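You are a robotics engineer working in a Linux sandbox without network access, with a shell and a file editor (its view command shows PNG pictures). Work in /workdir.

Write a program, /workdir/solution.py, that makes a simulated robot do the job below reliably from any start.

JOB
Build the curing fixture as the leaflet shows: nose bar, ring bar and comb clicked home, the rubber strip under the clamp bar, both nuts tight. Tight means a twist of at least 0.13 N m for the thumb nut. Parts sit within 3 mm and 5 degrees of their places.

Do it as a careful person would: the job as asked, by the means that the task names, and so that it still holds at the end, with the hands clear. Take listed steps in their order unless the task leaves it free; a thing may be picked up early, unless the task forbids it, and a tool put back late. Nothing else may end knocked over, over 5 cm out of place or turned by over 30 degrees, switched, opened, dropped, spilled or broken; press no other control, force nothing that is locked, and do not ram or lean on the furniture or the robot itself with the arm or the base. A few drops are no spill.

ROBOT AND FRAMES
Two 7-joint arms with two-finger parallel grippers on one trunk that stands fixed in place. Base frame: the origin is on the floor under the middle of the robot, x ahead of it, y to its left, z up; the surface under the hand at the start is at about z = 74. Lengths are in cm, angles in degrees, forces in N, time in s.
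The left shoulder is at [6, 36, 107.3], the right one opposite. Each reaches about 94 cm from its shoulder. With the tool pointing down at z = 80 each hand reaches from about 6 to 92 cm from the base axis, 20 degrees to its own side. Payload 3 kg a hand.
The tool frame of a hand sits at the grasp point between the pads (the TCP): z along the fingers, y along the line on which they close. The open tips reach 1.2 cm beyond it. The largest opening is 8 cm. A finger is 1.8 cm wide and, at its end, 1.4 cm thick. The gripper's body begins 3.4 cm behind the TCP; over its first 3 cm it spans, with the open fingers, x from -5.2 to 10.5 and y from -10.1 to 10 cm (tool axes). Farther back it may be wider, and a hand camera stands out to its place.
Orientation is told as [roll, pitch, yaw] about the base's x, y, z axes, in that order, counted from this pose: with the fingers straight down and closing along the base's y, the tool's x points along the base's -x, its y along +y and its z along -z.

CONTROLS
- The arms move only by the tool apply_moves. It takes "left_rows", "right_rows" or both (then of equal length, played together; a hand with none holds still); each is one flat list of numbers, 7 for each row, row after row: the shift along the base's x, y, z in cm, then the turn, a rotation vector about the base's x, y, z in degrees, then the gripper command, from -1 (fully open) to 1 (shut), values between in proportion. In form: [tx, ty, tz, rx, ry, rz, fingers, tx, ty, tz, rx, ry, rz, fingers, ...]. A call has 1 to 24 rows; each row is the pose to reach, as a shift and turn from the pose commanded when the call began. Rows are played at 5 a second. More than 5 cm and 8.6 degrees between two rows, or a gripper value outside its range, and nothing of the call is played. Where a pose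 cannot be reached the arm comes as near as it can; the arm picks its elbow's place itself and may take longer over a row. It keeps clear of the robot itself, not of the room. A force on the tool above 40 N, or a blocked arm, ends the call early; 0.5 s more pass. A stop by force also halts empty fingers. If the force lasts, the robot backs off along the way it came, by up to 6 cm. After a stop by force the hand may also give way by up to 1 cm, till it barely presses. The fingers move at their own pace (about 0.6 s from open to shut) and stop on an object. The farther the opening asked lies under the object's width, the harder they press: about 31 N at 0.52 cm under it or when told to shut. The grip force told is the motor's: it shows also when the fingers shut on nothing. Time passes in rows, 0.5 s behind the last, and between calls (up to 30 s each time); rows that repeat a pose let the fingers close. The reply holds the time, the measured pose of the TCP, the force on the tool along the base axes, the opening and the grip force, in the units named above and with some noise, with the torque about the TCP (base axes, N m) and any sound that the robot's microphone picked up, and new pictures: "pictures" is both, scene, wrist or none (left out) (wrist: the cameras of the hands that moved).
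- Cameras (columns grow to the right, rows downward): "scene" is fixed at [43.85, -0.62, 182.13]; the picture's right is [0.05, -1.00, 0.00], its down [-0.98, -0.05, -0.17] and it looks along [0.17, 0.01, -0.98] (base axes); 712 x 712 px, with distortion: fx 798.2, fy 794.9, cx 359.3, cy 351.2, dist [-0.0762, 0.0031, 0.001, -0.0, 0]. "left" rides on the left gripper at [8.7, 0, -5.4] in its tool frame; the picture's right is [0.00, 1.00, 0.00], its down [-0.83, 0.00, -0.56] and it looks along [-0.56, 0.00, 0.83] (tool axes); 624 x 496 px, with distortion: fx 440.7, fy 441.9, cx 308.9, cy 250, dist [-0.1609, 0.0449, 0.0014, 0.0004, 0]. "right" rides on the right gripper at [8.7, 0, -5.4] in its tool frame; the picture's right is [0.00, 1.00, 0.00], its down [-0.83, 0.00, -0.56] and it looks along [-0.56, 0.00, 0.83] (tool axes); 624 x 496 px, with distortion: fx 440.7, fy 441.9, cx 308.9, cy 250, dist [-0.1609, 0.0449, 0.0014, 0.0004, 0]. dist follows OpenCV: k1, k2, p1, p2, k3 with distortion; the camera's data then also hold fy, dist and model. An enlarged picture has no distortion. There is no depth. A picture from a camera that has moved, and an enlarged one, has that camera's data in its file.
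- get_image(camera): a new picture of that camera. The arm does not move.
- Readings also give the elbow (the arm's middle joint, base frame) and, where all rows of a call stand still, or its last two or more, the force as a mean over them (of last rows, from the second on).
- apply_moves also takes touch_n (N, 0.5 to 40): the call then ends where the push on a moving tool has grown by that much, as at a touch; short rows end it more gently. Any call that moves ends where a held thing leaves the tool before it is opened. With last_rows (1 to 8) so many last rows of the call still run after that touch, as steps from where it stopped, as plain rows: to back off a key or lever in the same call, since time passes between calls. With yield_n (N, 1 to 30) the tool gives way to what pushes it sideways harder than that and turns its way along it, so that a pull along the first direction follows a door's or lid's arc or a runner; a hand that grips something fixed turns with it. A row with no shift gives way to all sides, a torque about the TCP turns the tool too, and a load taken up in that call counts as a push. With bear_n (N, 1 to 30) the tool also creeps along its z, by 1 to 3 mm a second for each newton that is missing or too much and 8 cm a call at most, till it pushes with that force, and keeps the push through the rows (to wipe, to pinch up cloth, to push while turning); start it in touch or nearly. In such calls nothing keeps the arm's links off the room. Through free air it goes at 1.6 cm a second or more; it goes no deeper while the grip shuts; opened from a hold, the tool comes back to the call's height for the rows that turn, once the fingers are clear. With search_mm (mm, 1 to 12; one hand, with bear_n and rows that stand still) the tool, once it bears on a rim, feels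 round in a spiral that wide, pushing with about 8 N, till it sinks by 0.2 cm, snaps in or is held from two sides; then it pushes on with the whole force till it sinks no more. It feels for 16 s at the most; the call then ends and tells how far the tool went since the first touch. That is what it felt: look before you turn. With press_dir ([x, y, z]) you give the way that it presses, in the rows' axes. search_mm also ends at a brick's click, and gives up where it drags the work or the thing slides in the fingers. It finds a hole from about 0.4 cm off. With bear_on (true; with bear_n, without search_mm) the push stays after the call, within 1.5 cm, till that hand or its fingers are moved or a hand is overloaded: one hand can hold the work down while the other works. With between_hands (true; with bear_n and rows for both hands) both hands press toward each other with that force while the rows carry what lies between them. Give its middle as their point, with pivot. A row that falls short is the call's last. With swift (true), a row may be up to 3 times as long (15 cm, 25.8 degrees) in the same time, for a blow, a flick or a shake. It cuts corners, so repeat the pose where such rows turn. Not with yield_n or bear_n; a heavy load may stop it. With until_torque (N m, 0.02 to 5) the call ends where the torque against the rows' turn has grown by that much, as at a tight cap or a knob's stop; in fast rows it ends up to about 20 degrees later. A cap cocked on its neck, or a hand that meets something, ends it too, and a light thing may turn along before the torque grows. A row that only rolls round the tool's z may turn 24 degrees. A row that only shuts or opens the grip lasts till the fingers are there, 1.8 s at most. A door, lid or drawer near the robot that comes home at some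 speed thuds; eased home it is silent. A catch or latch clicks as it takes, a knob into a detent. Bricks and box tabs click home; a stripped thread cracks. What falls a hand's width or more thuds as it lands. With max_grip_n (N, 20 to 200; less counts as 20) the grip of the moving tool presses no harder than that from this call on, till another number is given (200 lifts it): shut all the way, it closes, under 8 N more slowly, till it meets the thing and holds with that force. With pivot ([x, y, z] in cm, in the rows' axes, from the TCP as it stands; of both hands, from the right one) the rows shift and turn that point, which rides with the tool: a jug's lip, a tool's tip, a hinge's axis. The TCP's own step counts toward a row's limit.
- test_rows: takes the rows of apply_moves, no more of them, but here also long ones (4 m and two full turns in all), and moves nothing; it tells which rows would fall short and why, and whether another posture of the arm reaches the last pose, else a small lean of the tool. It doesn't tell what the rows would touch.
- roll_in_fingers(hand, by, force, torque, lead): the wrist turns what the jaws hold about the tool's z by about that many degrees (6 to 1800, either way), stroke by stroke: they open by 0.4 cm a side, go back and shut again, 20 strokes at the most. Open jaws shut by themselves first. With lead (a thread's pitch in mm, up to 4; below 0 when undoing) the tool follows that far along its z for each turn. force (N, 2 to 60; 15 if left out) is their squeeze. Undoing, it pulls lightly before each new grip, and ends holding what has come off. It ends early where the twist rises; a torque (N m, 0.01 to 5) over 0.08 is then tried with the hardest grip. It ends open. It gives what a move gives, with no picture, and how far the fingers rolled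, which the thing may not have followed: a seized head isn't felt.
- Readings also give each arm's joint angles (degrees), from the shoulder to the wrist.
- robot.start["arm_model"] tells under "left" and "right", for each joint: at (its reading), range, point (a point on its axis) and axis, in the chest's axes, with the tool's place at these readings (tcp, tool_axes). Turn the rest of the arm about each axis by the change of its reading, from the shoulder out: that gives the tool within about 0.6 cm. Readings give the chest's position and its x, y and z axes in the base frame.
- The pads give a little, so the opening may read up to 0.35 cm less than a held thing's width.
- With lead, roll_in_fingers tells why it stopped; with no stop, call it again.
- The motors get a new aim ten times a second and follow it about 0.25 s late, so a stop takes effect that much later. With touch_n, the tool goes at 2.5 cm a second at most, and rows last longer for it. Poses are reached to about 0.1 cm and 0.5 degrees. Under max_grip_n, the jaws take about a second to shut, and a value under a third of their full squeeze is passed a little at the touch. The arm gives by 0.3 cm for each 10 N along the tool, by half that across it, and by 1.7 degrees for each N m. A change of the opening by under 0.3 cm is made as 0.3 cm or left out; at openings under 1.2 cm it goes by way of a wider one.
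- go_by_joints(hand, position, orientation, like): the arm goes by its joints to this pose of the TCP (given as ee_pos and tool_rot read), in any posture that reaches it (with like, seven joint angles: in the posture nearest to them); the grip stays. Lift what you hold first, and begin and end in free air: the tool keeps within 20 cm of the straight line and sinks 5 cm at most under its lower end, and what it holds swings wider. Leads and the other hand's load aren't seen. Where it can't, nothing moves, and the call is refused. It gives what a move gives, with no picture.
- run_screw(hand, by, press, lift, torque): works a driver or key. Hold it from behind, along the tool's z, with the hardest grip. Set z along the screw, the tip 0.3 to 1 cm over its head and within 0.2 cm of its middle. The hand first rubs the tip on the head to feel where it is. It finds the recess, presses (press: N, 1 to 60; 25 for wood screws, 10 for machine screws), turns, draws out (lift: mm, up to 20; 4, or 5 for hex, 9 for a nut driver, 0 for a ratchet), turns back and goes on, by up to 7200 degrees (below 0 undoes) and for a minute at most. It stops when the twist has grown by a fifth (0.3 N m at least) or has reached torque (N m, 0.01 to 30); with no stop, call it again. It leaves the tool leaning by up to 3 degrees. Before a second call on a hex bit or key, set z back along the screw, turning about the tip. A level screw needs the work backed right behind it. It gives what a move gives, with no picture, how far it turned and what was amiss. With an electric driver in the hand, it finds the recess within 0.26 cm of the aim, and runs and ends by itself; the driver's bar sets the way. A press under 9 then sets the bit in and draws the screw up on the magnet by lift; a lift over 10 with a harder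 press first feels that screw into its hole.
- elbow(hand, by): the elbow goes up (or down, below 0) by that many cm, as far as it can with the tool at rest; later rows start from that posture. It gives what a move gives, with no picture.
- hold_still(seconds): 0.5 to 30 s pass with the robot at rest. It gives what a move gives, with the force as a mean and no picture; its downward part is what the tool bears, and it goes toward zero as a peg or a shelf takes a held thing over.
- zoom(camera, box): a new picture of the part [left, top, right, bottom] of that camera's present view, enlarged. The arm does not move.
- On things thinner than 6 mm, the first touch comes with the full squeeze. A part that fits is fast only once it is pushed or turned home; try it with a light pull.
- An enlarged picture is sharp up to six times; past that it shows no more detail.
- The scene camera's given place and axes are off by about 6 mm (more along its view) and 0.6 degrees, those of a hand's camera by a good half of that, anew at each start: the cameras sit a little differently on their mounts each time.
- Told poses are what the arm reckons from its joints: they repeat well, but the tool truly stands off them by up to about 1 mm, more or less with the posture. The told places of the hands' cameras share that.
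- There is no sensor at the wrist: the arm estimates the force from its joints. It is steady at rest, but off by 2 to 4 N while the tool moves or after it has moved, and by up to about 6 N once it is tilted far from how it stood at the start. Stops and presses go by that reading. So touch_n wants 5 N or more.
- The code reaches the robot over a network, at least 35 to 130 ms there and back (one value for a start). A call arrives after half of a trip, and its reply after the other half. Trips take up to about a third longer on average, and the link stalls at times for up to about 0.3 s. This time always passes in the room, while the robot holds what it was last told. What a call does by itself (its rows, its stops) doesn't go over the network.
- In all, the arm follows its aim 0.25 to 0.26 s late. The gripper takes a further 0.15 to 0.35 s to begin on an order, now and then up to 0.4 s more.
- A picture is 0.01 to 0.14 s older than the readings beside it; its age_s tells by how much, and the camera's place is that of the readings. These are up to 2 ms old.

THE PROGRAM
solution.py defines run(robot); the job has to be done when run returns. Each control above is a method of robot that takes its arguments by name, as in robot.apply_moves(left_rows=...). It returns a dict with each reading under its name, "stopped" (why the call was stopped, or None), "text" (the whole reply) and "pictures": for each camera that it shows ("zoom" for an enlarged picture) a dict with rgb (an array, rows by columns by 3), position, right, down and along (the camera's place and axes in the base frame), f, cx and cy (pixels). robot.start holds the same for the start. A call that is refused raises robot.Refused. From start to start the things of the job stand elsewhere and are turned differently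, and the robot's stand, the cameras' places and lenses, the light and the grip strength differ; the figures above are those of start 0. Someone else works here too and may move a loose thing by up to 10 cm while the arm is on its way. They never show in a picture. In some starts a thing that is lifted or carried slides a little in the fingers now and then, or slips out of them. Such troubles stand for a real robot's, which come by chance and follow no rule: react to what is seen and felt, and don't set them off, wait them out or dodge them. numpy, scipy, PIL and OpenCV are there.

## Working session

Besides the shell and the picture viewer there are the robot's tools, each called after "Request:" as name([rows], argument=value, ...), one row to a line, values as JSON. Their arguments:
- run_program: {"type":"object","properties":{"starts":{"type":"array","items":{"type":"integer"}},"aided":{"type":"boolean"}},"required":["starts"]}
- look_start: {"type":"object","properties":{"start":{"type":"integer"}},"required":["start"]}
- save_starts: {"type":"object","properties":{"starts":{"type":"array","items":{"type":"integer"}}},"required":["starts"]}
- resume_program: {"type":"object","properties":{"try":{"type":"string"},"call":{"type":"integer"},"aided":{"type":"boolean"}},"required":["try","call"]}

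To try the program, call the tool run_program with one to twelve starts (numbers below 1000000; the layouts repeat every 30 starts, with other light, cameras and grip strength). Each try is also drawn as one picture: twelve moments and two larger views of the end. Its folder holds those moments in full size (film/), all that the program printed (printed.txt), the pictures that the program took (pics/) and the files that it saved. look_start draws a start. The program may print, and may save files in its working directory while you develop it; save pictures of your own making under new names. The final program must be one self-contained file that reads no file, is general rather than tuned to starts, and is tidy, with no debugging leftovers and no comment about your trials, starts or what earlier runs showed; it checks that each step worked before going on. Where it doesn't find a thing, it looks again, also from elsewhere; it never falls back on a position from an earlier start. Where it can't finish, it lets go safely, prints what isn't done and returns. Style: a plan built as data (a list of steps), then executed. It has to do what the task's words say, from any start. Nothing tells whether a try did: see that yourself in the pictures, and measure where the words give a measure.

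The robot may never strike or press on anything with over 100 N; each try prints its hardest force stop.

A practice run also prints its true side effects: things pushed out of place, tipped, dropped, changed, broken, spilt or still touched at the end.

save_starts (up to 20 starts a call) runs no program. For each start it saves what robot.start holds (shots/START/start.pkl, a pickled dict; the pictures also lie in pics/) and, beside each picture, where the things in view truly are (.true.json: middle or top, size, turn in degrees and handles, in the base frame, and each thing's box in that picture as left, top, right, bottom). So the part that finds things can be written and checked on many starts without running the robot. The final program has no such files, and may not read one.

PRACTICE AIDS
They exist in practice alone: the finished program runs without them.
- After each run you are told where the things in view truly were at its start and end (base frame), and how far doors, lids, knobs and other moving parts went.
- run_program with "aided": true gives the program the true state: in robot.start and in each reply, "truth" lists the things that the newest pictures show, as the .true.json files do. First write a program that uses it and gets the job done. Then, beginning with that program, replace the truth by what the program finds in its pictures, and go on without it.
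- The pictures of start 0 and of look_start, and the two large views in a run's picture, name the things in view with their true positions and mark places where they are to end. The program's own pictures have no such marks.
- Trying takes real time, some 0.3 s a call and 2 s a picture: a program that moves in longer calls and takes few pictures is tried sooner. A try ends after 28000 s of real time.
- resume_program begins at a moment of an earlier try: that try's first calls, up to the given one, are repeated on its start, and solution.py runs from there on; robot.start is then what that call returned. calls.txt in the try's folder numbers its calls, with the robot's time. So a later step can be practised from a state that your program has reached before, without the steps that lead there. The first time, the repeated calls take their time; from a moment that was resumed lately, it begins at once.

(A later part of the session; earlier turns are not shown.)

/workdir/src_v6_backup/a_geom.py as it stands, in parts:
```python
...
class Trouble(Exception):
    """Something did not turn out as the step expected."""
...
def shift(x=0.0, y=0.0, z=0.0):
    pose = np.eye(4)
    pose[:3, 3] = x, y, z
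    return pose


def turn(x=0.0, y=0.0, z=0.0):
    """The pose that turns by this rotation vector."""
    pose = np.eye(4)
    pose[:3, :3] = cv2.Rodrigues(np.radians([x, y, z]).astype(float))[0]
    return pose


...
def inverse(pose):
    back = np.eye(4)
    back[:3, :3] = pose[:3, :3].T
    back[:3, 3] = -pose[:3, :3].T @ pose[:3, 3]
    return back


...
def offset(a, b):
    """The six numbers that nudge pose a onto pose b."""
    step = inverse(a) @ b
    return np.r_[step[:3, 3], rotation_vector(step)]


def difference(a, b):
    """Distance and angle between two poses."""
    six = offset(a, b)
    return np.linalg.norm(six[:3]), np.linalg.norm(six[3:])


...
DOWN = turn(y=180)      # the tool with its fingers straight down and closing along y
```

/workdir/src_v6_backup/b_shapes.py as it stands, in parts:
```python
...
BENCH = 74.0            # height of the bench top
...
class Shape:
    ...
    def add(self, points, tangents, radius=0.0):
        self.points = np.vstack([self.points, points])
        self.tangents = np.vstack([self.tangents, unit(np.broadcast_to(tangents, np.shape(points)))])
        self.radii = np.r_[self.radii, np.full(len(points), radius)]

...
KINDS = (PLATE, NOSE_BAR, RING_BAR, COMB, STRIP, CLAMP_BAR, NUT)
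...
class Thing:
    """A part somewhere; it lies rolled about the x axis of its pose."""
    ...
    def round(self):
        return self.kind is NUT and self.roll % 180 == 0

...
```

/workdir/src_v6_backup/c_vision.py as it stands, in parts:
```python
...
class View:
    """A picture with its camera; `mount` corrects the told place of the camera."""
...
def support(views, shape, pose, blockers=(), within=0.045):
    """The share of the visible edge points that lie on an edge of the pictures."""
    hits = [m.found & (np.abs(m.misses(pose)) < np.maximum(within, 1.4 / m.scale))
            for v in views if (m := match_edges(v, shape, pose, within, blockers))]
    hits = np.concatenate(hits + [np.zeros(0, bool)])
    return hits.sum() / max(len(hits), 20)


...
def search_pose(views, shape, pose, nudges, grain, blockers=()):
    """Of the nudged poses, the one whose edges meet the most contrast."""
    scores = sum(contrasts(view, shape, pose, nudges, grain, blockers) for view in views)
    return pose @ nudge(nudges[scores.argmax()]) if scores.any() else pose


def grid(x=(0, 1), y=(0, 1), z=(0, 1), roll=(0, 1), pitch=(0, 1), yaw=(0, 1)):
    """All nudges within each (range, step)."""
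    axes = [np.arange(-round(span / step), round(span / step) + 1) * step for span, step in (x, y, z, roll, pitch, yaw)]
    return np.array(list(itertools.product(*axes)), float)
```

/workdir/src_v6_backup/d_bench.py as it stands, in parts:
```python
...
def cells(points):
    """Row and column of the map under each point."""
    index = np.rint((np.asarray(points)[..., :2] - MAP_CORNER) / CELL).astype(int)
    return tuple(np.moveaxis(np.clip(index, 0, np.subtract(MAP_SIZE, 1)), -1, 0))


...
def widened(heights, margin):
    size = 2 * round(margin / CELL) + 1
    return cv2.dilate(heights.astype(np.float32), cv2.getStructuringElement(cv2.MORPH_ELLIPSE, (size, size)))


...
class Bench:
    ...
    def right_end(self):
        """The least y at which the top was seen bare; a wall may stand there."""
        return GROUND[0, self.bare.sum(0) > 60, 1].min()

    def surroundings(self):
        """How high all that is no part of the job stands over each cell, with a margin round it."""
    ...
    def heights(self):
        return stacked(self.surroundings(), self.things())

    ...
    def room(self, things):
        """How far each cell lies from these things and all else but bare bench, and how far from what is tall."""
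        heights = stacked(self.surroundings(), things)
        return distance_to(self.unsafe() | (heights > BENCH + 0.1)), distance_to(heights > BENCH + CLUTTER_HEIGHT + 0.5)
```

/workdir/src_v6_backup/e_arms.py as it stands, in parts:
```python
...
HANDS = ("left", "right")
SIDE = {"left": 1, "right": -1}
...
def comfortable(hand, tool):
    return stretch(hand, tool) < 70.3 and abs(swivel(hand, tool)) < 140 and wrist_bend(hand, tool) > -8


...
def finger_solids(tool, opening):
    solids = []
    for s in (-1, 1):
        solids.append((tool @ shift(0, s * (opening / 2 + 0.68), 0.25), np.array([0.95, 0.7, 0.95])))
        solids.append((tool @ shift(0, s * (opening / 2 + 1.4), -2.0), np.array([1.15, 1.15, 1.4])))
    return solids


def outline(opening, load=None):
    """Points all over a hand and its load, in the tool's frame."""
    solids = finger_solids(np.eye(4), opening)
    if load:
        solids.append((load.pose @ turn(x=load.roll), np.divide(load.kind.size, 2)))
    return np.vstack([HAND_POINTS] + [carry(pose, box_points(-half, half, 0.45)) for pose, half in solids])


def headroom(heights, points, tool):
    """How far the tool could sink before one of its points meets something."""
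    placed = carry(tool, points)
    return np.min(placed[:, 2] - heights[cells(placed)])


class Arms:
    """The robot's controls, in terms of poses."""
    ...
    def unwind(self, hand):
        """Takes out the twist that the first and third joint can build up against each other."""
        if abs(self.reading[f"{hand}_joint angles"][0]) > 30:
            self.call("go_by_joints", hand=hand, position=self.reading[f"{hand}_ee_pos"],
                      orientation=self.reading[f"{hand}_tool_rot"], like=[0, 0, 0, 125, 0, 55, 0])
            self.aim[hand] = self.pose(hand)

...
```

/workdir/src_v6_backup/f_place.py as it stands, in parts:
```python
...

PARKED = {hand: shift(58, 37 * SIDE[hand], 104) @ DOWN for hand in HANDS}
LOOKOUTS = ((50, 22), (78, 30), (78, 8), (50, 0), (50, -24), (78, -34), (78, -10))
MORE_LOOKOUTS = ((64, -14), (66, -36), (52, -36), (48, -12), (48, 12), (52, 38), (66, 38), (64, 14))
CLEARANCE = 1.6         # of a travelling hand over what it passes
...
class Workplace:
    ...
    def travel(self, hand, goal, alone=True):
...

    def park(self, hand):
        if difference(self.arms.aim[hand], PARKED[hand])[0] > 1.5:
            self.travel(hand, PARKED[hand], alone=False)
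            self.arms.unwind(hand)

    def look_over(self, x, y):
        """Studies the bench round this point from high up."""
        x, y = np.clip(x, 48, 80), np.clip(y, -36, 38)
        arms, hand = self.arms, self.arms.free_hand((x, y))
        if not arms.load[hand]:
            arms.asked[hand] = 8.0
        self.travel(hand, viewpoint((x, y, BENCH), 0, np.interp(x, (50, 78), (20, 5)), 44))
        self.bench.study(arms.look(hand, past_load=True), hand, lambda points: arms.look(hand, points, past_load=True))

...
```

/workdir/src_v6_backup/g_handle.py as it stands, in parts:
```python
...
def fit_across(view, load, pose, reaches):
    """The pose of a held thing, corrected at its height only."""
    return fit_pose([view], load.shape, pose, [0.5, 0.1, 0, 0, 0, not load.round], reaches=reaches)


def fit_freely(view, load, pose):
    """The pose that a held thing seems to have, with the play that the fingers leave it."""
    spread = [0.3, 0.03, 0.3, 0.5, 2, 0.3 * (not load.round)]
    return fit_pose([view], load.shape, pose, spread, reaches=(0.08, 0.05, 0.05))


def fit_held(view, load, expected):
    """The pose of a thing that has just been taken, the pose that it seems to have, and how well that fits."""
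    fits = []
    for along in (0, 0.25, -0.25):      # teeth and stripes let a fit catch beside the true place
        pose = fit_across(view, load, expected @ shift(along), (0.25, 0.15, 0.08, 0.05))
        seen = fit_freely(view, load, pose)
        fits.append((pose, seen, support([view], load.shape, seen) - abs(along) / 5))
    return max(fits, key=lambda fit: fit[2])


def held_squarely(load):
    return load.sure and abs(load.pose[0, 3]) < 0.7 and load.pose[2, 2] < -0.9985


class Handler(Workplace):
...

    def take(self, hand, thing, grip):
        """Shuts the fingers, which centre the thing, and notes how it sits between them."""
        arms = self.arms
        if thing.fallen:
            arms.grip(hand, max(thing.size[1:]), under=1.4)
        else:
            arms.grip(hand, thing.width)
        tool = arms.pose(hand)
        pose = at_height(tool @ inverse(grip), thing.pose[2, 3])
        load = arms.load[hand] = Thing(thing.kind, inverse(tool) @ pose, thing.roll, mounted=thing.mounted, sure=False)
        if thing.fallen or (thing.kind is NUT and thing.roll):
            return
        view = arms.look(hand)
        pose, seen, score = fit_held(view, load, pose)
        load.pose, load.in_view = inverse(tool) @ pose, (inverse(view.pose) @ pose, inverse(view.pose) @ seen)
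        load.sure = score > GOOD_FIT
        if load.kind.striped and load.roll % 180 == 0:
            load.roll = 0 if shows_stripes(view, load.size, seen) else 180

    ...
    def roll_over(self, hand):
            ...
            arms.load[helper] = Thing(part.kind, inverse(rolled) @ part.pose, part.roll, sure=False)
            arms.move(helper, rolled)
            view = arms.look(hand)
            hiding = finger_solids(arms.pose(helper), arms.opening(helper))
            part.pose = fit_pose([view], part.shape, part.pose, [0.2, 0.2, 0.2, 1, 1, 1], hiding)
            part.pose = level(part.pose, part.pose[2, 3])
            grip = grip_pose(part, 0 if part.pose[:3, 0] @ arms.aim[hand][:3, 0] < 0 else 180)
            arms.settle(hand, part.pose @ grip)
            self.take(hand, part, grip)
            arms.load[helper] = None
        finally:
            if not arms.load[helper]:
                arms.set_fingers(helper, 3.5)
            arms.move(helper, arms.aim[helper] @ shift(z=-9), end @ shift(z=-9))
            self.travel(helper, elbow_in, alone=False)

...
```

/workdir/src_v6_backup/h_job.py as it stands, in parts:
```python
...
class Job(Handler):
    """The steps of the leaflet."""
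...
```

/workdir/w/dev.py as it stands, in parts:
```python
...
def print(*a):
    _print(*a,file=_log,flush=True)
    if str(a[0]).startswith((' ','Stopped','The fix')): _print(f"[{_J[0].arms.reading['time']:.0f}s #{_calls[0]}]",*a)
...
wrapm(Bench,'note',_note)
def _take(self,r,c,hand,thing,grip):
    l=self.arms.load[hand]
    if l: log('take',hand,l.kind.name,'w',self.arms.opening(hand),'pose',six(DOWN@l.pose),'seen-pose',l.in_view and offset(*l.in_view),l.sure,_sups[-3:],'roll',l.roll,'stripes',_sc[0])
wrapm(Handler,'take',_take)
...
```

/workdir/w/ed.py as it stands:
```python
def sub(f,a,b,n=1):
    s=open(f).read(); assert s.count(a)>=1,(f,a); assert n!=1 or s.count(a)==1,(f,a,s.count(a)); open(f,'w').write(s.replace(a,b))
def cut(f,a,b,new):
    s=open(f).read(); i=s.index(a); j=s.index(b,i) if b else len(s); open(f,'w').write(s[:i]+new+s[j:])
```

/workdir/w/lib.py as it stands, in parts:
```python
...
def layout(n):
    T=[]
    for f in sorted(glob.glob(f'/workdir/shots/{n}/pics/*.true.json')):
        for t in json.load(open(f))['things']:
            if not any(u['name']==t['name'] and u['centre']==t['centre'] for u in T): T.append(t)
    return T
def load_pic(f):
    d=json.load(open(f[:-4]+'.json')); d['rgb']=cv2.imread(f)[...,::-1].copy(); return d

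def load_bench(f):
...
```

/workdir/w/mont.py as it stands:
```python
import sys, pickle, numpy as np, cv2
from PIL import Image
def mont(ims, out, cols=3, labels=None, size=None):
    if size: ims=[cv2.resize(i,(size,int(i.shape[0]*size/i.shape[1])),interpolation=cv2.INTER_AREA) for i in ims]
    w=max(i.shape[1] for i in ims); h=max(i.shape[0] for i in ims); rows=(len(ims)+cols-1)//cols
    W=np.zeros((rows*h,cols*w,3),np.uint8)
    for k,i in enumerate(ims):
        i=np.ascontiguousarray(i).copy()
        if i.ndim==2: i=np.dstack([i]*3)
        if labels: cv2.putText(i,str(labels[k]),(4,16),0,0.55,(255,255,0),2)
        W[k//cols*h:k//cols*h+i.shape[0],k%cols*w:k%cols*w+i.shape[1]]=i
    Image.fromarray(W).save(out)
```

```bash
cd /workdir/w && cat > held3.py <<'E'
from lib import *
import re
K={k.name.split()[0]:k for k in KINDS}
def cam(n,h):
    s=pickle.load(open(f'/workdir/shots/{n}/start.pkl','rb'))
    class R: start=s
    return inverse(Arms(R).pose(h))@View(s['pictures'][h],np.eye(4)).told
def setup(o,f=None):
    p=load_pic(f or o['f']); v=View(p,o['mount']); tool=v.told@inverse(cam(o['run'][9:],o['hand'])); v.fingers=finger_solids(tool,o['w'])
    x,y,z=o['pose'][:3]; x=min((0,1.5,-1.5,2.8,-2.8),key=lambda a:abs(a-x))
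    e=inverse(DOWN)@shift(x,0,z)@turn(z=180*(abs(o['pose'][5])>90))
    return v,tool,Thing(K[o['kind']],e,o['roll']),tool@e
def searched(view,load,expected,zs):
    st=search_pose([view],load.shape,expected,grid(x=(.6,.04),y=(.28,.04),z=zs),.04)
    pose=fit_across(view,load,st,(.08,.05)); seen=fit_freely(view,load,pose)
    return pose,seen,support([view],load.shape,seen)
D=[o for o in pickle.load(open('held.pkl','rb')) if os.path.exists(f"/workdir/shots/{o['run'][9:]}/start.pkl")]
if __name__=='__main__':
  for o in D:
    if not o['handover'] or o['kind']!='comb' or o['roll']: continue
    v,tool,load,e=setup(o)
    p,s,a=fit_held(v,load,e); q2,t2,c=searched(v,load,e,(.36,.04))
    print(o['run'],o['call'],'log',o['sup'],'old %.2f new %.2f'%(a,c),offset(e,s)[:3],offset(e,t2)[:3],o['lowered'] is not None and o['lowered'][:3])
E
time OMP_NUM_THREADS=1 python3 held3.py
```

```text
031_start71 190 log 0.87 old 0.89 new 0.87 [ 0.02 -0.11  0.01] [ 0.16 -0.12 -0.08] [ 0.21 -0.35 -0.06]
034_start144 181 log 0.83 old 0.80 new 0.90 [ 0.28 -0.07  0.02] [ 0.12 -0.08  0.13] [-0.08  0.02  0.06]
036_start153 182 log 0.54 old 0.81 new 0.79 [-0.05  0.05  0.07] [0.1 0.1 0.2] [ 0.04 -0.02  0.16]
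036_start162 158 log 0.9 old 0.87 new 0.93 [ 0.15 -0.05 -0.01] [-0.01 -0.07  0.09] False
036_start165 199 log 0.85 old 0.84 new 0.85 [ 0.   -0.11  0.01] [ 0.14 -0.12  0.1 ] [-0.02 -0.    0.02]
043_start17 329 log 0.89 old 0.86 new 0.85 [-0.22  0.04 -0.01] [-0.22  0.05 -0.01] False
043_start176 243 log 0.9 old 0.90 new 0.86 [-0.16  0.1   0.02] [-0.18  0.11  0.24] False
043_start176 330 log 0.75 old 0.78 new 0.80 [-0.04  0.05 -0.  ] [-0.16  0.05 -0.14] [ 0.21  0.33 -0.3 ]
043_start2 244 log 0.77 old 0.80 new 0.79 [ 0.05 -0.04  0.18] [-0.13 -0.04  0.07] False
043_start2 286 log 0.77 old 0.82 new 0.82 [-0.01  0.04 -0.03] [-0.03  0.04  0.08] [ 0.3  -0.16 -0.14]
043_start7 245 log 0.83 old 0.82 new 0.71 [-0.    0.03  0.05] [-0.01  0.04  0.16] False
044_start210 292 log 0.78 old 0.78 new 0.90 [-0.01  0.04  0.01] [ 0.01  0.03 -0.08] [ 0.21 -0.11 -0.18]
044_start211 150 log 0.87 old 0.80 new 0.85 [-0.25  0.04  0.02] [-0.25  0.04  0.02] [-0.1  -0.23 -0.14]
044_start213 183 log 0.86 old 0.86 new 0.80 [-0.04 -0.04  0.01] [-0.04 -0.06  0.15] [ 0.07 -0.03  0.09]
044_start214 176 log 0.88 old 0.90 new 0.88 [ 0.03 -0.06  0.02] [ 0.04 -0.05  0.02] [ 0.51 -0.24 -0.05]
044_start215 191 log 0.85 old 0.82 new 0.82 [ 0.09 -0.02  0.02] [ 0.24 -0.02 -0.06] [ 0.05 -0.   -0.07]
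044_start218 164 log 0.8 old 0.78 new 0.80 [ 0.16 -0.01  0.01] [ 0.16 -0.03  0.01] [ 0.1   0.19 -0.21]
044_start220 169 log 0.77 old 0.79 new 0.86 [-0.05  0.03 -0.02] [-0.24  0.04  0.09] [ 0.38  0.05 -0.09]
044_start221 175 log 0.89 old 0.88 new 0.85 [ 0.01 -0.02 -0.07] [ 0.02 -0.03 -0.07] [ 0.26 -0.15 -0.1 ]
044_start224 163 log 0.87 old 0.82 new 0.87 [ 0.08 -0.1  -0.04] [ 0.11 -0.09 -0.17] [ 0.27  0.1  -0.21]
044_start230 220 log 0.88 old 0.89 new 0.88 [ 0.06 -0.22 -0.05] [ 0.08 -0.24 -0.06] [ 0.42 -0.49 -0.07]
053_start260 262 log 0.84 old 0.73 new 0.80 [-0.06  0.03 -0.04] [-0.04  0.03 -0.05] [-0.1   0.01 -0.14]
053_start261 164 log 0.86 old 0.75 new 0.88 [0.01 0.07 0.02] [0.03 0.07 0.09] [ 0.34 -0.45 -0.16]
053_start262 210 log 0.84 old 0.86 new 0.87 [-0.    0.06  0.01] [-0.01  0.06  0.  ] [ 0.01 -0.02  0.01]
053_start263 155 log 0.88 old 0.89 new 0.90 [-0.04 -0.06  0.04] [-0.03 -0.06  0.04] [-0.   -0.01 -0.01]
053_start264 163 log 0.88 old 0.89 new 0.89 [-0.01  0.07  0.04] [-0.    0.08  0.04] [ 0.  -0.   0.1]
053_start265 182 log 0.8 old 0.82 new 0.87 [ 0.14  0.01 -0.03] [ 0.07  0.   -0.08] [ 0.08 -0.   -0.07]
053_start266 268 log 0.87 old 0.85 new 0.86 [-0.06  0.05  0.02] [-0.04  0.05  0.01] [ 0.06  0.04 -0.06]
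053_start267 188 log 0.69 old 0.66 new 0.73 [-0.09 -0.01 -0.01] [ 0.08  0.01 -0.26] [ 0.33 -0.71 -0.57]
053_start268 159 log 0.59 old 0.63 new 0.87 [ 0.09 -0.03  0.01] [-0.14 -0.05  0.28] [0.01 0.05 0.26]
053_start269 223 log 0.65 old 0.60 new 0.87 [ 0.04 -0.02  0.04] [ 0.29 -0.03  0.19] [-0.03  0.01  0.15]
053_start286 169 log 0.58 old 0.58 new 0.81 [ 0.11 -0.01  0.07] [ 0.33 -0.04  0.35] [-0.1  -0.02  0.28]
053_start287 174 log 0.85 old 0.85 new 0.84 [ 0.2  -0.04  0.05] [ 0.21 -0.04  0.05] [ 0.06  0.04 -0.04]
054_start290 223 log 0.87 old 0.78 new 0.81 [ 0.02 -0.02 -0.01] [ 0.2  -0.01 -0.2 ] [-0.1   0.   -0.07]
054_start300 191 log 0.85 old 0.83 new 0.76 [-0.03  0.01  0.02] [-0.04 -0.01  0.14] [-0.03 -0.03 -0.01]
054_start301 162 log 0.87 old 0.79 new 0.84 [-0.09 -0.04 -0.02] [-0.08 -0.04 -0.03] [ 0.24 -0.44 -0.1 ]
054_start302 207 log 0.84 old 0.84 new 0.80 [0.08 0.03 0.01] [0.08 0.07 0.01] [0.12 0.03 0.03]
054_start303 215 log 0.71 old 0.63 new 0.75 [-0.18  0.04  0.02] [-0.1  -0.01  0.1 ] [-0.05 -0.04  0.23]
054_start304 193 log 0.87 old 0.84 new 0.89 [0.1  0.01 0.  ] [-0.01  0.02  0.07] [-0.03  0.01 -0.03]
054_start305 206 log 0.79 old 0.72 new 0.85 [0.02 0.01 0.06] [-0.14  0.05  0.16] [-0.02  0.05  0.06]
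054_start306 186 log 0.88 old 0.92 new 0.92 [-0.03  0.04  0.02] [-0.08  0.05  0.05] [-0.    0.04 -0.1 ]
054_start307 177 log 0.87 old 0.79 new 0.79 [0.05 0.01 0.07] [ 0.17 -0.01 -0.01] [-0.03  0.01  0.06]
054_start308 162 log 0.89 old 0.87 new 0.83 [ 0.02  0.03 -0.  ] [ 0.02  0.06 -0.  ] [-0.03  0.01  0.03]
054_start309 208 log 0.76 old 0.76 new 0.81 [0.05 0.02 0.03] [0.   0.03 0.16] [ 0.09  0.04 -0.13]
054_start310 173 log 0.86 old 0.80 new 0.90 [ 0.26 -0.03  0.04] [ 0.06 -0.02 -0.15] [ 0.3  -0.38 -0.29]
real	0m38.935s
user	0m36.613s
sys	0m3.811s
```

```bash
cd /workdir/runs && for r in 044_start214 044_start220 044_start221 044_start230 053_start261 054_start301 053_start267 044_start218; do echo $r; sed -n '/stand the comb/,/click the comb/p' $r/log.txt | grep -A5 "] lower " | grep -v "note\|sight\|^--" | head -6 | cut -c1-200; done; grep -c "search_mm" 05[34]*/log.txt | tr '\n' ' '; for r in 05[34]*; do awk '/^(lay|stand|set)/{s=$0} /search_mm/{print s}' $r/log.txt; done | sort | uniq -c
```

```text
044_start214
  [284s #189] lower right (47.72,1.62,78.92 h-179.1) mouth 0.42
  [286s #190] apply_moves right {'bear_n': 10} pos [47.66, 1.72, 79.23] F [-4.3, -2.3, 9.6] w 1.04   
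  [288s #191] apply_moves right {'bear_n': 10} pos [47.66, 1.72, 79.22] F [-4.5, -2.2, 9.6] w 1.04   
  [295s #192] apply_moves right {'bear_n': 10, 'search_mm': 3} pos [47.21, 1.37, 78.98] F [0.9, 0.9, 0.9] w 1.04   stopped in row 3 (right hand): it sank and bears again, or is held from two sides; th
  [295s #192] lowered to [ 0.51 -0.24 -0.05 -0.2   0.02  0.61]
044_start220
  [302s #183] lower right (45.41,-1.25,78.93 h-179.4) mouth 0.42
  [304s #184] apply_moves right {'bear_n': 10} pos [45.41, -1.25, 79.2] F [-3.0, -1.9, 9.7] w 1.02   
  [306s #185] apply_moves right {'bear_n': 10} pos [45.41, -1.25, 79.2] F [-3.1, -1.7, 9.7] w 1.02   
  [316s #186] apply_moves right {'bear_n': 10, 'search_mm': 3} pos [45.03, -1.2, 79.02] F [1.1, 0.4, 3.2] w 1.02   stopped in row 3 (right hand): it sank and bears again, or is held from two sides; th
  [316s #186] lowered to [ 0.38  0.05 -0.09  0.06  1.05  0.91]
044_start221
  [299s #189] lower right (46.23,-1.30,78.97 h-179.2) mouth 0.42
  [301s #190] apply_moves right {'bear_n': 10} pos [46.29, -1.32, 79.43] F [-0.2, 0.7, 9.1] w 1.03   
  [303s #191] apply_moves right {'bear_n': 10} pos [46.29, -1.32, 79.42] F [-0.2, 0.7, 9.4] w 1.03   
  [315s #192] apply_moves right {'bear_n': 10, 'search_mm': 3} pos [45.97, -1.45, 79.07] F [0.5, 2.3, 4.3] w 1.03   stopped in row 3 (right hand): it sank and bears again, or is held from two sides; t
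  [315s #192] lowered to [ 0.26 -0.15 -0.1   0.    1.33  1.04]
044_start230
  [361s #234] lower right (50.02,0.74,78.93 h179.8) mouth 0.42
  [363s #235] apply_moves right {'bear_n': 10} pos [50.05, 0.75, 79.24] F [-2.5, -2.5, 6.6] w 1.04   
  [365s #236] apply_moves right {'bear_n': 10} pos [50.04, 0.76, 79.16] F [-3.5, -3.6, 11.2] w 1.04   
  [380s #237] apply_moves right {'bear_n': 10, 'search_mm': 3} pos [49.6, 0.25, 79.0] F [-0.7, -1.3, -1.6] w 1.04   stopped in row 3 (right hand): it sank and bears again, or is held from two sides; t
  [380s #237] lowered to [ 0.42 -0.49 -0.07 -0.07  3.28  0.96]
053_start261
  [288s #177] lower right (49.52,-3.10,78.93 h-179.6) mouth 0.42
  [290s #178] apply_moves right {'bear_n': 10} pos [49.59, -3.08, 79.28] F [-1.4, -2.4, 8.6] w 1.02   
  [292s #179] apply_moves right {'bear_n': 10} pos [49.6, -3.08, 79.28] F [-2.3, -3.1, 11.0] w 1.02   
  [307s #180] apply_moves right {'bear_n': 10, 'search_mm': 3} pos [49.19, -3.55, 79.09] F [-1.1, -1.7, -0.6] w 1.02   stopped in row 3 (right hand): it sank and bears again, or is held from two sides
  [307s #180] lowered to [ 0.34 -0.45 -0.16 -0.36  1.92 -0.41]
054_start301
  [282s #176] lower right (50.42,-2.24,79.00 h-170.2) mouth 0.42
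  [284s #177] apply_moves right {'bear_n': 10} pos [50.51, -2.23, 79.52] F [-0.2, -0.2, 9.6] w 1.02   
  [286s #178] apply_moves right {'bear_n': 10} pos [50.5, -2.23, 79.51] F [-0.2, 0.0, 9.3] w 1.02   
  [294s #179] apply_moves right {'bear_n': 10, 'search_mm': 3} pos [50.26, -2.71, 79.1] F [-1.1, -2.2, 1.7] w 1.02   stopped in row 3 (right hand): it sank and bears again, or is held from two sides; 
  [294s #179] lowered to [ 0.24 -0.44 -0.1  -0.46  1.21  0.62]
053_start267
  [315s #202] lower right (56.24,-1.78,78.99 h179.5) mouth 0.42
  [317s #203] apply_moves right {'bear_n': 10} pos [56.25, -1.77, 79.69] F [-4.4, -2.9, 11.7] w 0.98   
  [324s #204] apply_moves right {'bear_n': 10, 'search_mm': 3} pos [55.91, -2.51, 79.57] F [2.2, -3.7, 6.7] w 0.98   
  [326s #205] apply_moves right {'bear_n': 10} pos [55.91, -2.51, 79.56] F [1.6, -4.3, 8.9] w 0.98   
  [328s #206] apply_moves right {'bear_n': 10} pos [55.91, -2.5, 79.56] F [0.7, -4.8, 11.1] w 0.98   
  [330s #207] apply_moves right {'bear_n': 10} pos [55.91, -2.5, 79.56] F [0.7, -4.9, 11.2] w 0.98   
044_start218
  [257s #178] lower right (49.86,1.15,78.92 h-179.6) mouth 0.42
  [259s #179] apply_moves right {'bear_n': 10} pos [49.86, 1.17, 79.32] F [-6.3, -3.6, 10.0] w 1.03   
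  [261s #180] apply_moves right {'bear_n': 10} pos [49.87, 1.18, 79.32] F [-6.0, -3.4, 9.6] w 1.03   
  [269s #181] apply_moves right {'bear_n': 10, 'search_mm': 3} pos [49.76, 1.34, 79.13] F [-2.8, -0.6, -1.0] w 1.03   stopped in row 3 (right hand): it sank and bears again, or is held from two sides;
  [269s #181] lowered to [ 0.1   0.19 -0.21  0.06  1.87 -0.09]
053_start260/log.txt:1 053_start261/log.txt:1 053_start262/log.txt:1 053_start263/log.txt:0 053_start264/log.txt:0 053_start265/log.txt:2 053_start266/log.txt:0 053_start267/log.txt:1 053_start268/log.txt:0 053_start269/log.txt:0 053_start286/log.txt:0 053_start287/log.txt:0 054_start290/log.txt:0 054_start300/log.txt:1 054_start301/log.txt:1 054_start302/log.txt:0 054_start303/log.txt:0 054_start304/log.txt:0 054_start305/log.txt:1 054_start306/log.txt:1 054_start307/log.txt:1 054_start308/log.txt:1 054_start309/log.txt:0 054_start310/log.txt:1       4 lay the nose bar on its pins
      4 lay the ring bar on its pins
      1 lay the rubber strip over the studs
      4 stand the comb in its pocket
```

```bash
cd /workdir && python3 - <<'E'
import sys; sys.path.insert(0,'w')
from ed import *
cut('src/g_handle.py','def fit_held(','def held_squarely','''def fit_held(view, load, expected, leeway):
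    """The pose of a thing that has just been taken, the pose that it seems to have, and how well that fits.

    Its height is known but for the leeway. Teeth and stripes let a fit catch beside the true place.
    """
    nudges, fits = grid(x=(0.6, 0.04), y=(0.28, 0.04), z=(leeway, 0.04)), []
    starts = [fit_across(view, load, expected @ shift(along), (0.25, 0.15)) for along in (0, 0.25, -0.25)]
    for start in starts + [search_pose([view], load.shape, expected, nudges, 0.04)]:
        pose = fit_across(view, load, start, (0.08, 0.05))
        seen = fit_freely(view, load, pose)
        fits.append((pose, seen, support([view], load.shape, seen) - 0.05 * bool(fits)))
    return max(fits, key=lambda fit: fit[2])


''')
sub('src/g_handle.py','def take(self, hand, thing, grip):','def take(self, hand, thing, grip, leeway=0.0):')
sub('src/g_handle.py','fit_held(view, load, pose)','fit_held(view, load, pose, leeway)')
sub('src/g_handle.py','self.take(hand, part, grip)','self.take(hand, part, grip, leeway=0.36)')
sub('w/dev.py','def _take(self,r,c,hand,thing,grip):','def _take(self,r,c,hand,thing,grip,leeway=0):')
sub('w/dev.py','l.sure,_sups[-3:]','l.sure,_sups[-4:]')
sub('src/f_place.py','''PARKED = {hand: shift(58, 37 * SIDE[hand], 104) @ DOWN for hand in HANDS}
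''','''PARKED = {hand: shift(58, 37 * SIDE[hand], 104) @ DOWN for hand in HANDS}
WAITING = {hand: shift(47, 35 * SIDE[hand], 86) @ DOWN for hand in HANDS}   # with a load, which may slip
''')
cut('src/f_place.py','    def park(self','    def look_over','''    def park(self, hand):
        load = self.arms.load[hand]
        spot = (WAITING if load else PARKED)[hand]
        if difference(self.arms.aim[hand], spot)[0] > 1.5:
            self.travel(hand, spot, alone=False)
            if not load:
                self.arms.unwind(hand)

''')
E
cd w; cat > held4.py <<'E'
from held3 import *
def old(view, load, expected):
    fits = []
    for along in (0, 0.25, -0.25):
        pose = fit_across(view, load, expected @ shift(along), (0.25, 0.15, 0.08, 0.05))
        seen = fit_freely(view, load, pose)
        fits.append((pose, seen, support([view], load.shape, seen) - abs(along) / 5))
    return max(fits, key=lambda fit: fit[2])
n=0;t=time.time()
for o in D:
    if abs(o['pose'][3])+abs(o['pose'][4])>3: continue
    if o['kind']=='thumb' and n%3: n+=1; continue
    n+=1
    v,tool,load,e=setup(o)
    p,s,a=old(v,load,e); q,t2,c=fit_held(v,load,e,.36*o['handover'])
    if np.abs(offset(p,q)[:3]).max()>.06 or abs(a-c)>.06: print(o['run'],o['call'],o['kind'],o['roll'],o['handover'],'log',o['sup'],'old %.2f new %.2f'%(a,c),offset(e,p)[:3],offset(e,q)[:3],o['lowered'] is not None and o['lowered'][:3],flush=True)
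print(n,time.time()-t)
E
OMP_NUM_THREADS=1 python3 held4.py
python3 - <<'E'
from lib import *
for n in range(30):
    T=layout(n); r=[t for t in T if 'rack' in t['name']]
    b=[f for f in glob.glob(f'/workdir/runs/*_start*/state00[0-3]*.pkl') if int(f.split('_start')[1].split('/')[0])%30==n]
    if b:
        B,_=load_bench(b[-1]); S=B.surroundings()-BENCH; room,_=B.room([])
        print(n,'right end %.0f'%B.right_end(),[(h,round(float(room[cells(WAITING[h][:3,3])]),1),round(headroom(widened(B.heights(),1.8),outline(3),WAITING[h]),1),comfortable(h,WAITING[h])) for h in HANDS])
E
```

```text
034_start144 181 comb 0 True log 0.83 old 0.80 new 0.85 [ 0.3  -0.07  0.  ] [ 0.18 -0.07  0.08] [-0.08  0.02  0.06]
036_start162 158 comb 0 True log 0.9 old 0.87 new 0.88 [ 0.14 -0.05  0.  ] [ 0.07 -0.07  0.04] False
036_start165 86 nose 0 False log 1.0 old 0.86 new 0.94 [-0.18  0.04  0.  ] [-0.2   0.14  0.  ] False
044_start210 292 comb 0 True log 0.78 old 0.78 new 0.85 [-0.02  0.03 -0.  ] [-0.04  0.03 -0.12] [ 0.21 -0.11 -0.18]
044_start220 169 comb 0 True log 0.77 old 0.79 new 0.81 [-0.08  0.03  0.  ] [-0.2   0.04  0.08] [ 0.38  0.05 -0.09]
044_start224 163 comb 0 True log 0.87 old 0.82 new 0.82 [ 0.05 -0.1   0.  ] [ 0.1  -0.09 -0.16] [ 0.27  0.1  -0.21]
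044_start230 86 nose 0 False log 0.52 old 0.52 new 0.95 [ 0.08 -0.02  0.  ] [ 0.08 -0.2   0.  ] [-0.03  0.11  0.7 ]
044_start230 187 comb 90 False log 0.85 old 0.85 new 0.87 [ 0.09 -0.12  0.  ] [ 0.09 -0.22  0.  ] False
044_start230 203 comb 90 False log 0.8 old 0.77 new 0.90 [ 0.13 -0.16  0.  ] [ 0.13 -0.22  0.  ] False
044_start230 259 rubber 0 False log 0.48 old 0.47 new 0.91 [-0.02 -0.08  0.  ] [-0.04 -0.23 -0.  ] False
053_start260 262 comb 0 True log 0.84 old 0.73 new 0.75 [-0.17  0.03  0.  ] [ 0.07  0.02 -0.12] [-0.1   0.01 -0.14]
053_start261 164 comb 0 True log 0.86 old 0.75 new 0.82 [0.05 0.07 0.  ] [0.05 0.07 0.08] [ 0.34 -0.45 -0.16]
053_start267 188 comb 0 True log 0.69 old 0.66 new 0.68 [-0.1  -0.01  0.  ] [-0.03  0.01 -0.2 ] [ 0.33 -0.71 -0.57]
053_start268 159 comb 0 True log 0.59 old 0.63 new 0.82 [ 0.12 -0.03  0.  ] [-0.07 -0.05  0.24] [0.01 0.05 0.26]
053_start269 223 comb 0 True log 0.65 old 0.60 new 0.82 [ 0.08 -0.02  0.  ] [ 0.29 -0.04  0.2 ] [-0.03  0.01  0.15]
053_start286 169 comb 0 True log 0.58 old 0.58 new 0.76 [ 0.03 -0.01  0.  ] [ 0.3  -0.04  0.32] [-0.1  -0.02  0.28]
054_start301 162 comb 0 True log 0.87 old 0.79 new 0.79 [-0.12 -0.04  0.  ] [-0.01 -0.04 -0.08] [ 0.24 -0.44 -0.1 ]
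054_start303 215 comb 0 True log 0.71 old 0.63 new 0.70 [-0.17  0.04  0.  ] [-0.13 -0.01  0.08] [-0.05 -0.04  0.23]
054_start304 193 comb 0 True log 0.87 old 0.84 new 0.84 [0.1  0.01 0.  ] [0.04 0.03 0.04] [-0.03  0.01 -0.03]
054_start305 173 comb 90 False log 0.57 old 0.55 new 0.72 [0.02 0.04 0.  ] [-0.53  0.03  0.  ] False
054_start305 206 comb 0 True log 0.79 old 0.72 new 0.80 [0.06 0.   0.  ] [-0.09  0.04  0.12] [-0.02  0.05  0.06]
054_start309 208 comb 0 True log 0.76 old 0.76 new 0.76 [0.08 0.02 0.  ] [0.01 0.03 0.12] [ 0.09  0.04 -0.13]
054_start310 173 comb 0 True log 0.86 old 0.80 new 0.85 [ 0.33 -0.03  0.  ] [ 0.12 -0.02 -0.2 ] [ 0.3  -0.38 -0.29]
405 196.0769739151001
0 right end -62 [('left', 6.6, np.float64(10.8), np.True_), ('right', 7.0, np.float64(10.8), np.True_)]
1 right end -62 [('left', 10.2, np.float64(10.8), np.True_), ('right', 20.4, np.float64(10.8), np.True_)]
2 right end -57 [('left', 13.4, np.float64(7.4), np.True_), ('right', 20.8, np.float64(10.8), np.True_)]
3 right end -66 [('left', 13.3, np.float64(10.8), np.True_), ('right', 16.4, np.float64(10.8), np.True_)]
4 right end -66 [('left', 11.6, np.float64(10.8), np.True_), ('right', 11.8, np.float64(10.8), np.True_)]
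5 right end -66 [('left', 6.6, np.float64(10.8), np.True_), ('right', 6.5, np.float64(10.8), np.True_)]
6 right end -66 [('left', 8.0, np.float64(10.8), np.True_), ('right', 20.4, np.float64(10.8), np.True_)]
7 right end -57 [('left', 13.6, np.float64(10.8), np.True_), ('right', 20.4, np.float64(10.8), np.True_)]
8 right end -63 [('left', 7.0, np.float64(10.8), np.True_), ('right', 7.0, np.float64(10.8), np.True_)]
9 right end -62 [('left', 6.8, np.float64(10.8), np.True_), ('right', 7.0, np.float64(10.8), np.True_)]
10 right end -66 [('left', 11.8, np.float64(10.8), np.True_), ('right', 11.6, np.float64(10.8), np.True_)]
11 right end -66 [('left', 13.6, np.float64(10.8), np.True_), ('right', 17.0, np.float64(10.8), np.True_)]
12 right end -66 [('left', 12.0, np.float64(10.8), np.True_), ('right', 11.4, np.float64(10.8), np.True_)]
13 right end -66 [('left', 13.4, np.float64(10.8), np.True_), ('right', 16.4, np.float64(9.7), np.True_)]
14 right end -66 [('left', 11.6, np.float64(10.8), np.True_), ('right', 11.4, np.float64(10.8), np.True_)]
15 right end -66 [('left', 11.6, np.float64(10.8), np.True_), ('right', 11.4, np.float64(10.8), np.True_)]
16 right end -66 [('left', 8.5, np.float64(10.8), np.True_), ('right', 20.6, np.float64(10.8), np.True_)]
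17 right end -57 [('left', 13.7, np.float64(10.8), np.True_), ('right', 20.6, np.float64(10.8), np.True_)]
18 right end -62 [('left', 10.2, np.float64(10.8), np.True_), ('right', 20.4, np.float64(10.8), np.True_)]
19 right end -66 [('left', 6.8, np.float64(10.8), np.True_), ('right', 7.2, np.float64(10.8), np.True_)]
20 right end -66 [('left', 7.0, np.float64(10.8), np.True_), ('right', 6.6, np.float64(10.8), np.True_)]
21 right end -66 [('left', 7.0, np.float64(10.8), np.True_), ('right', 7.0, np.float64(10.8), np.True_)]
22 right end -66 [('left', 8.2, np.float64(10.8), np.True_), ('right', 20.4, np.float64(10.8), np.True_)]
23 right end -62 [('left', 9.7, np.float64(10.8), np.True_), ('right', 20.4, np.float64(10.8), np.True_)]
24 right end -62 [('left', 10.3, np.float64(10.8), np.True_), ('right', 20.2, np.float64(10.8), np.True_)]
25 right end -66 [('left', 7.6, np.float64(10.8), np.True_), ('right', 20.5, np.float64(9.4), np.True_)]
26 right end -62 [('left', 12.2, np.float64(10.8), np.True_), ('right', 12.0, np.float64(10.8), np.True_)]
27 right end -66 [('left', 8.8, np.float64(10.8), np.True_), ('right', 20.2, np.float64(10.8), np.True_)]
28 right end -66 [('left', 13.2, np.float64(10.8), np.True_), ('right', 16.4, np.float64(10.8), np.True_)]
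29 right end -66 [('left', 8.0, np.float64(10.8), np.True_), ('right', 20.6, np.float64(9.7), np.True_)]
```

```bash
cd /workdir && sed -i 's/WAITING = {hand: shift(47, 35 \* SIDE/WAITING = {hand: shift(50, 34 * SIDE/' src/f_place.py && cat > w/balk.py <<'E'

# ---- development only: a trouble with a load in the hand
_lower0=Job.lower; _balked=set()
def _balk(self,hand,goal,mouth):
    k=self.arms.load[hand].kind; n=int(self.arms.robot.start['left_ee_pos'][0]*100)
    if k not in _balked and k is KINDS[1+n%6]:
        _balked.add(k); raise Trouble(f'BALK {k.name} {hand}')
    return _lower0(self,hand,goal,mouth)
Job.lower=_balk
E
w/build.sh w/dev.py w/balk.py
```

```text
2225 solution.py
```

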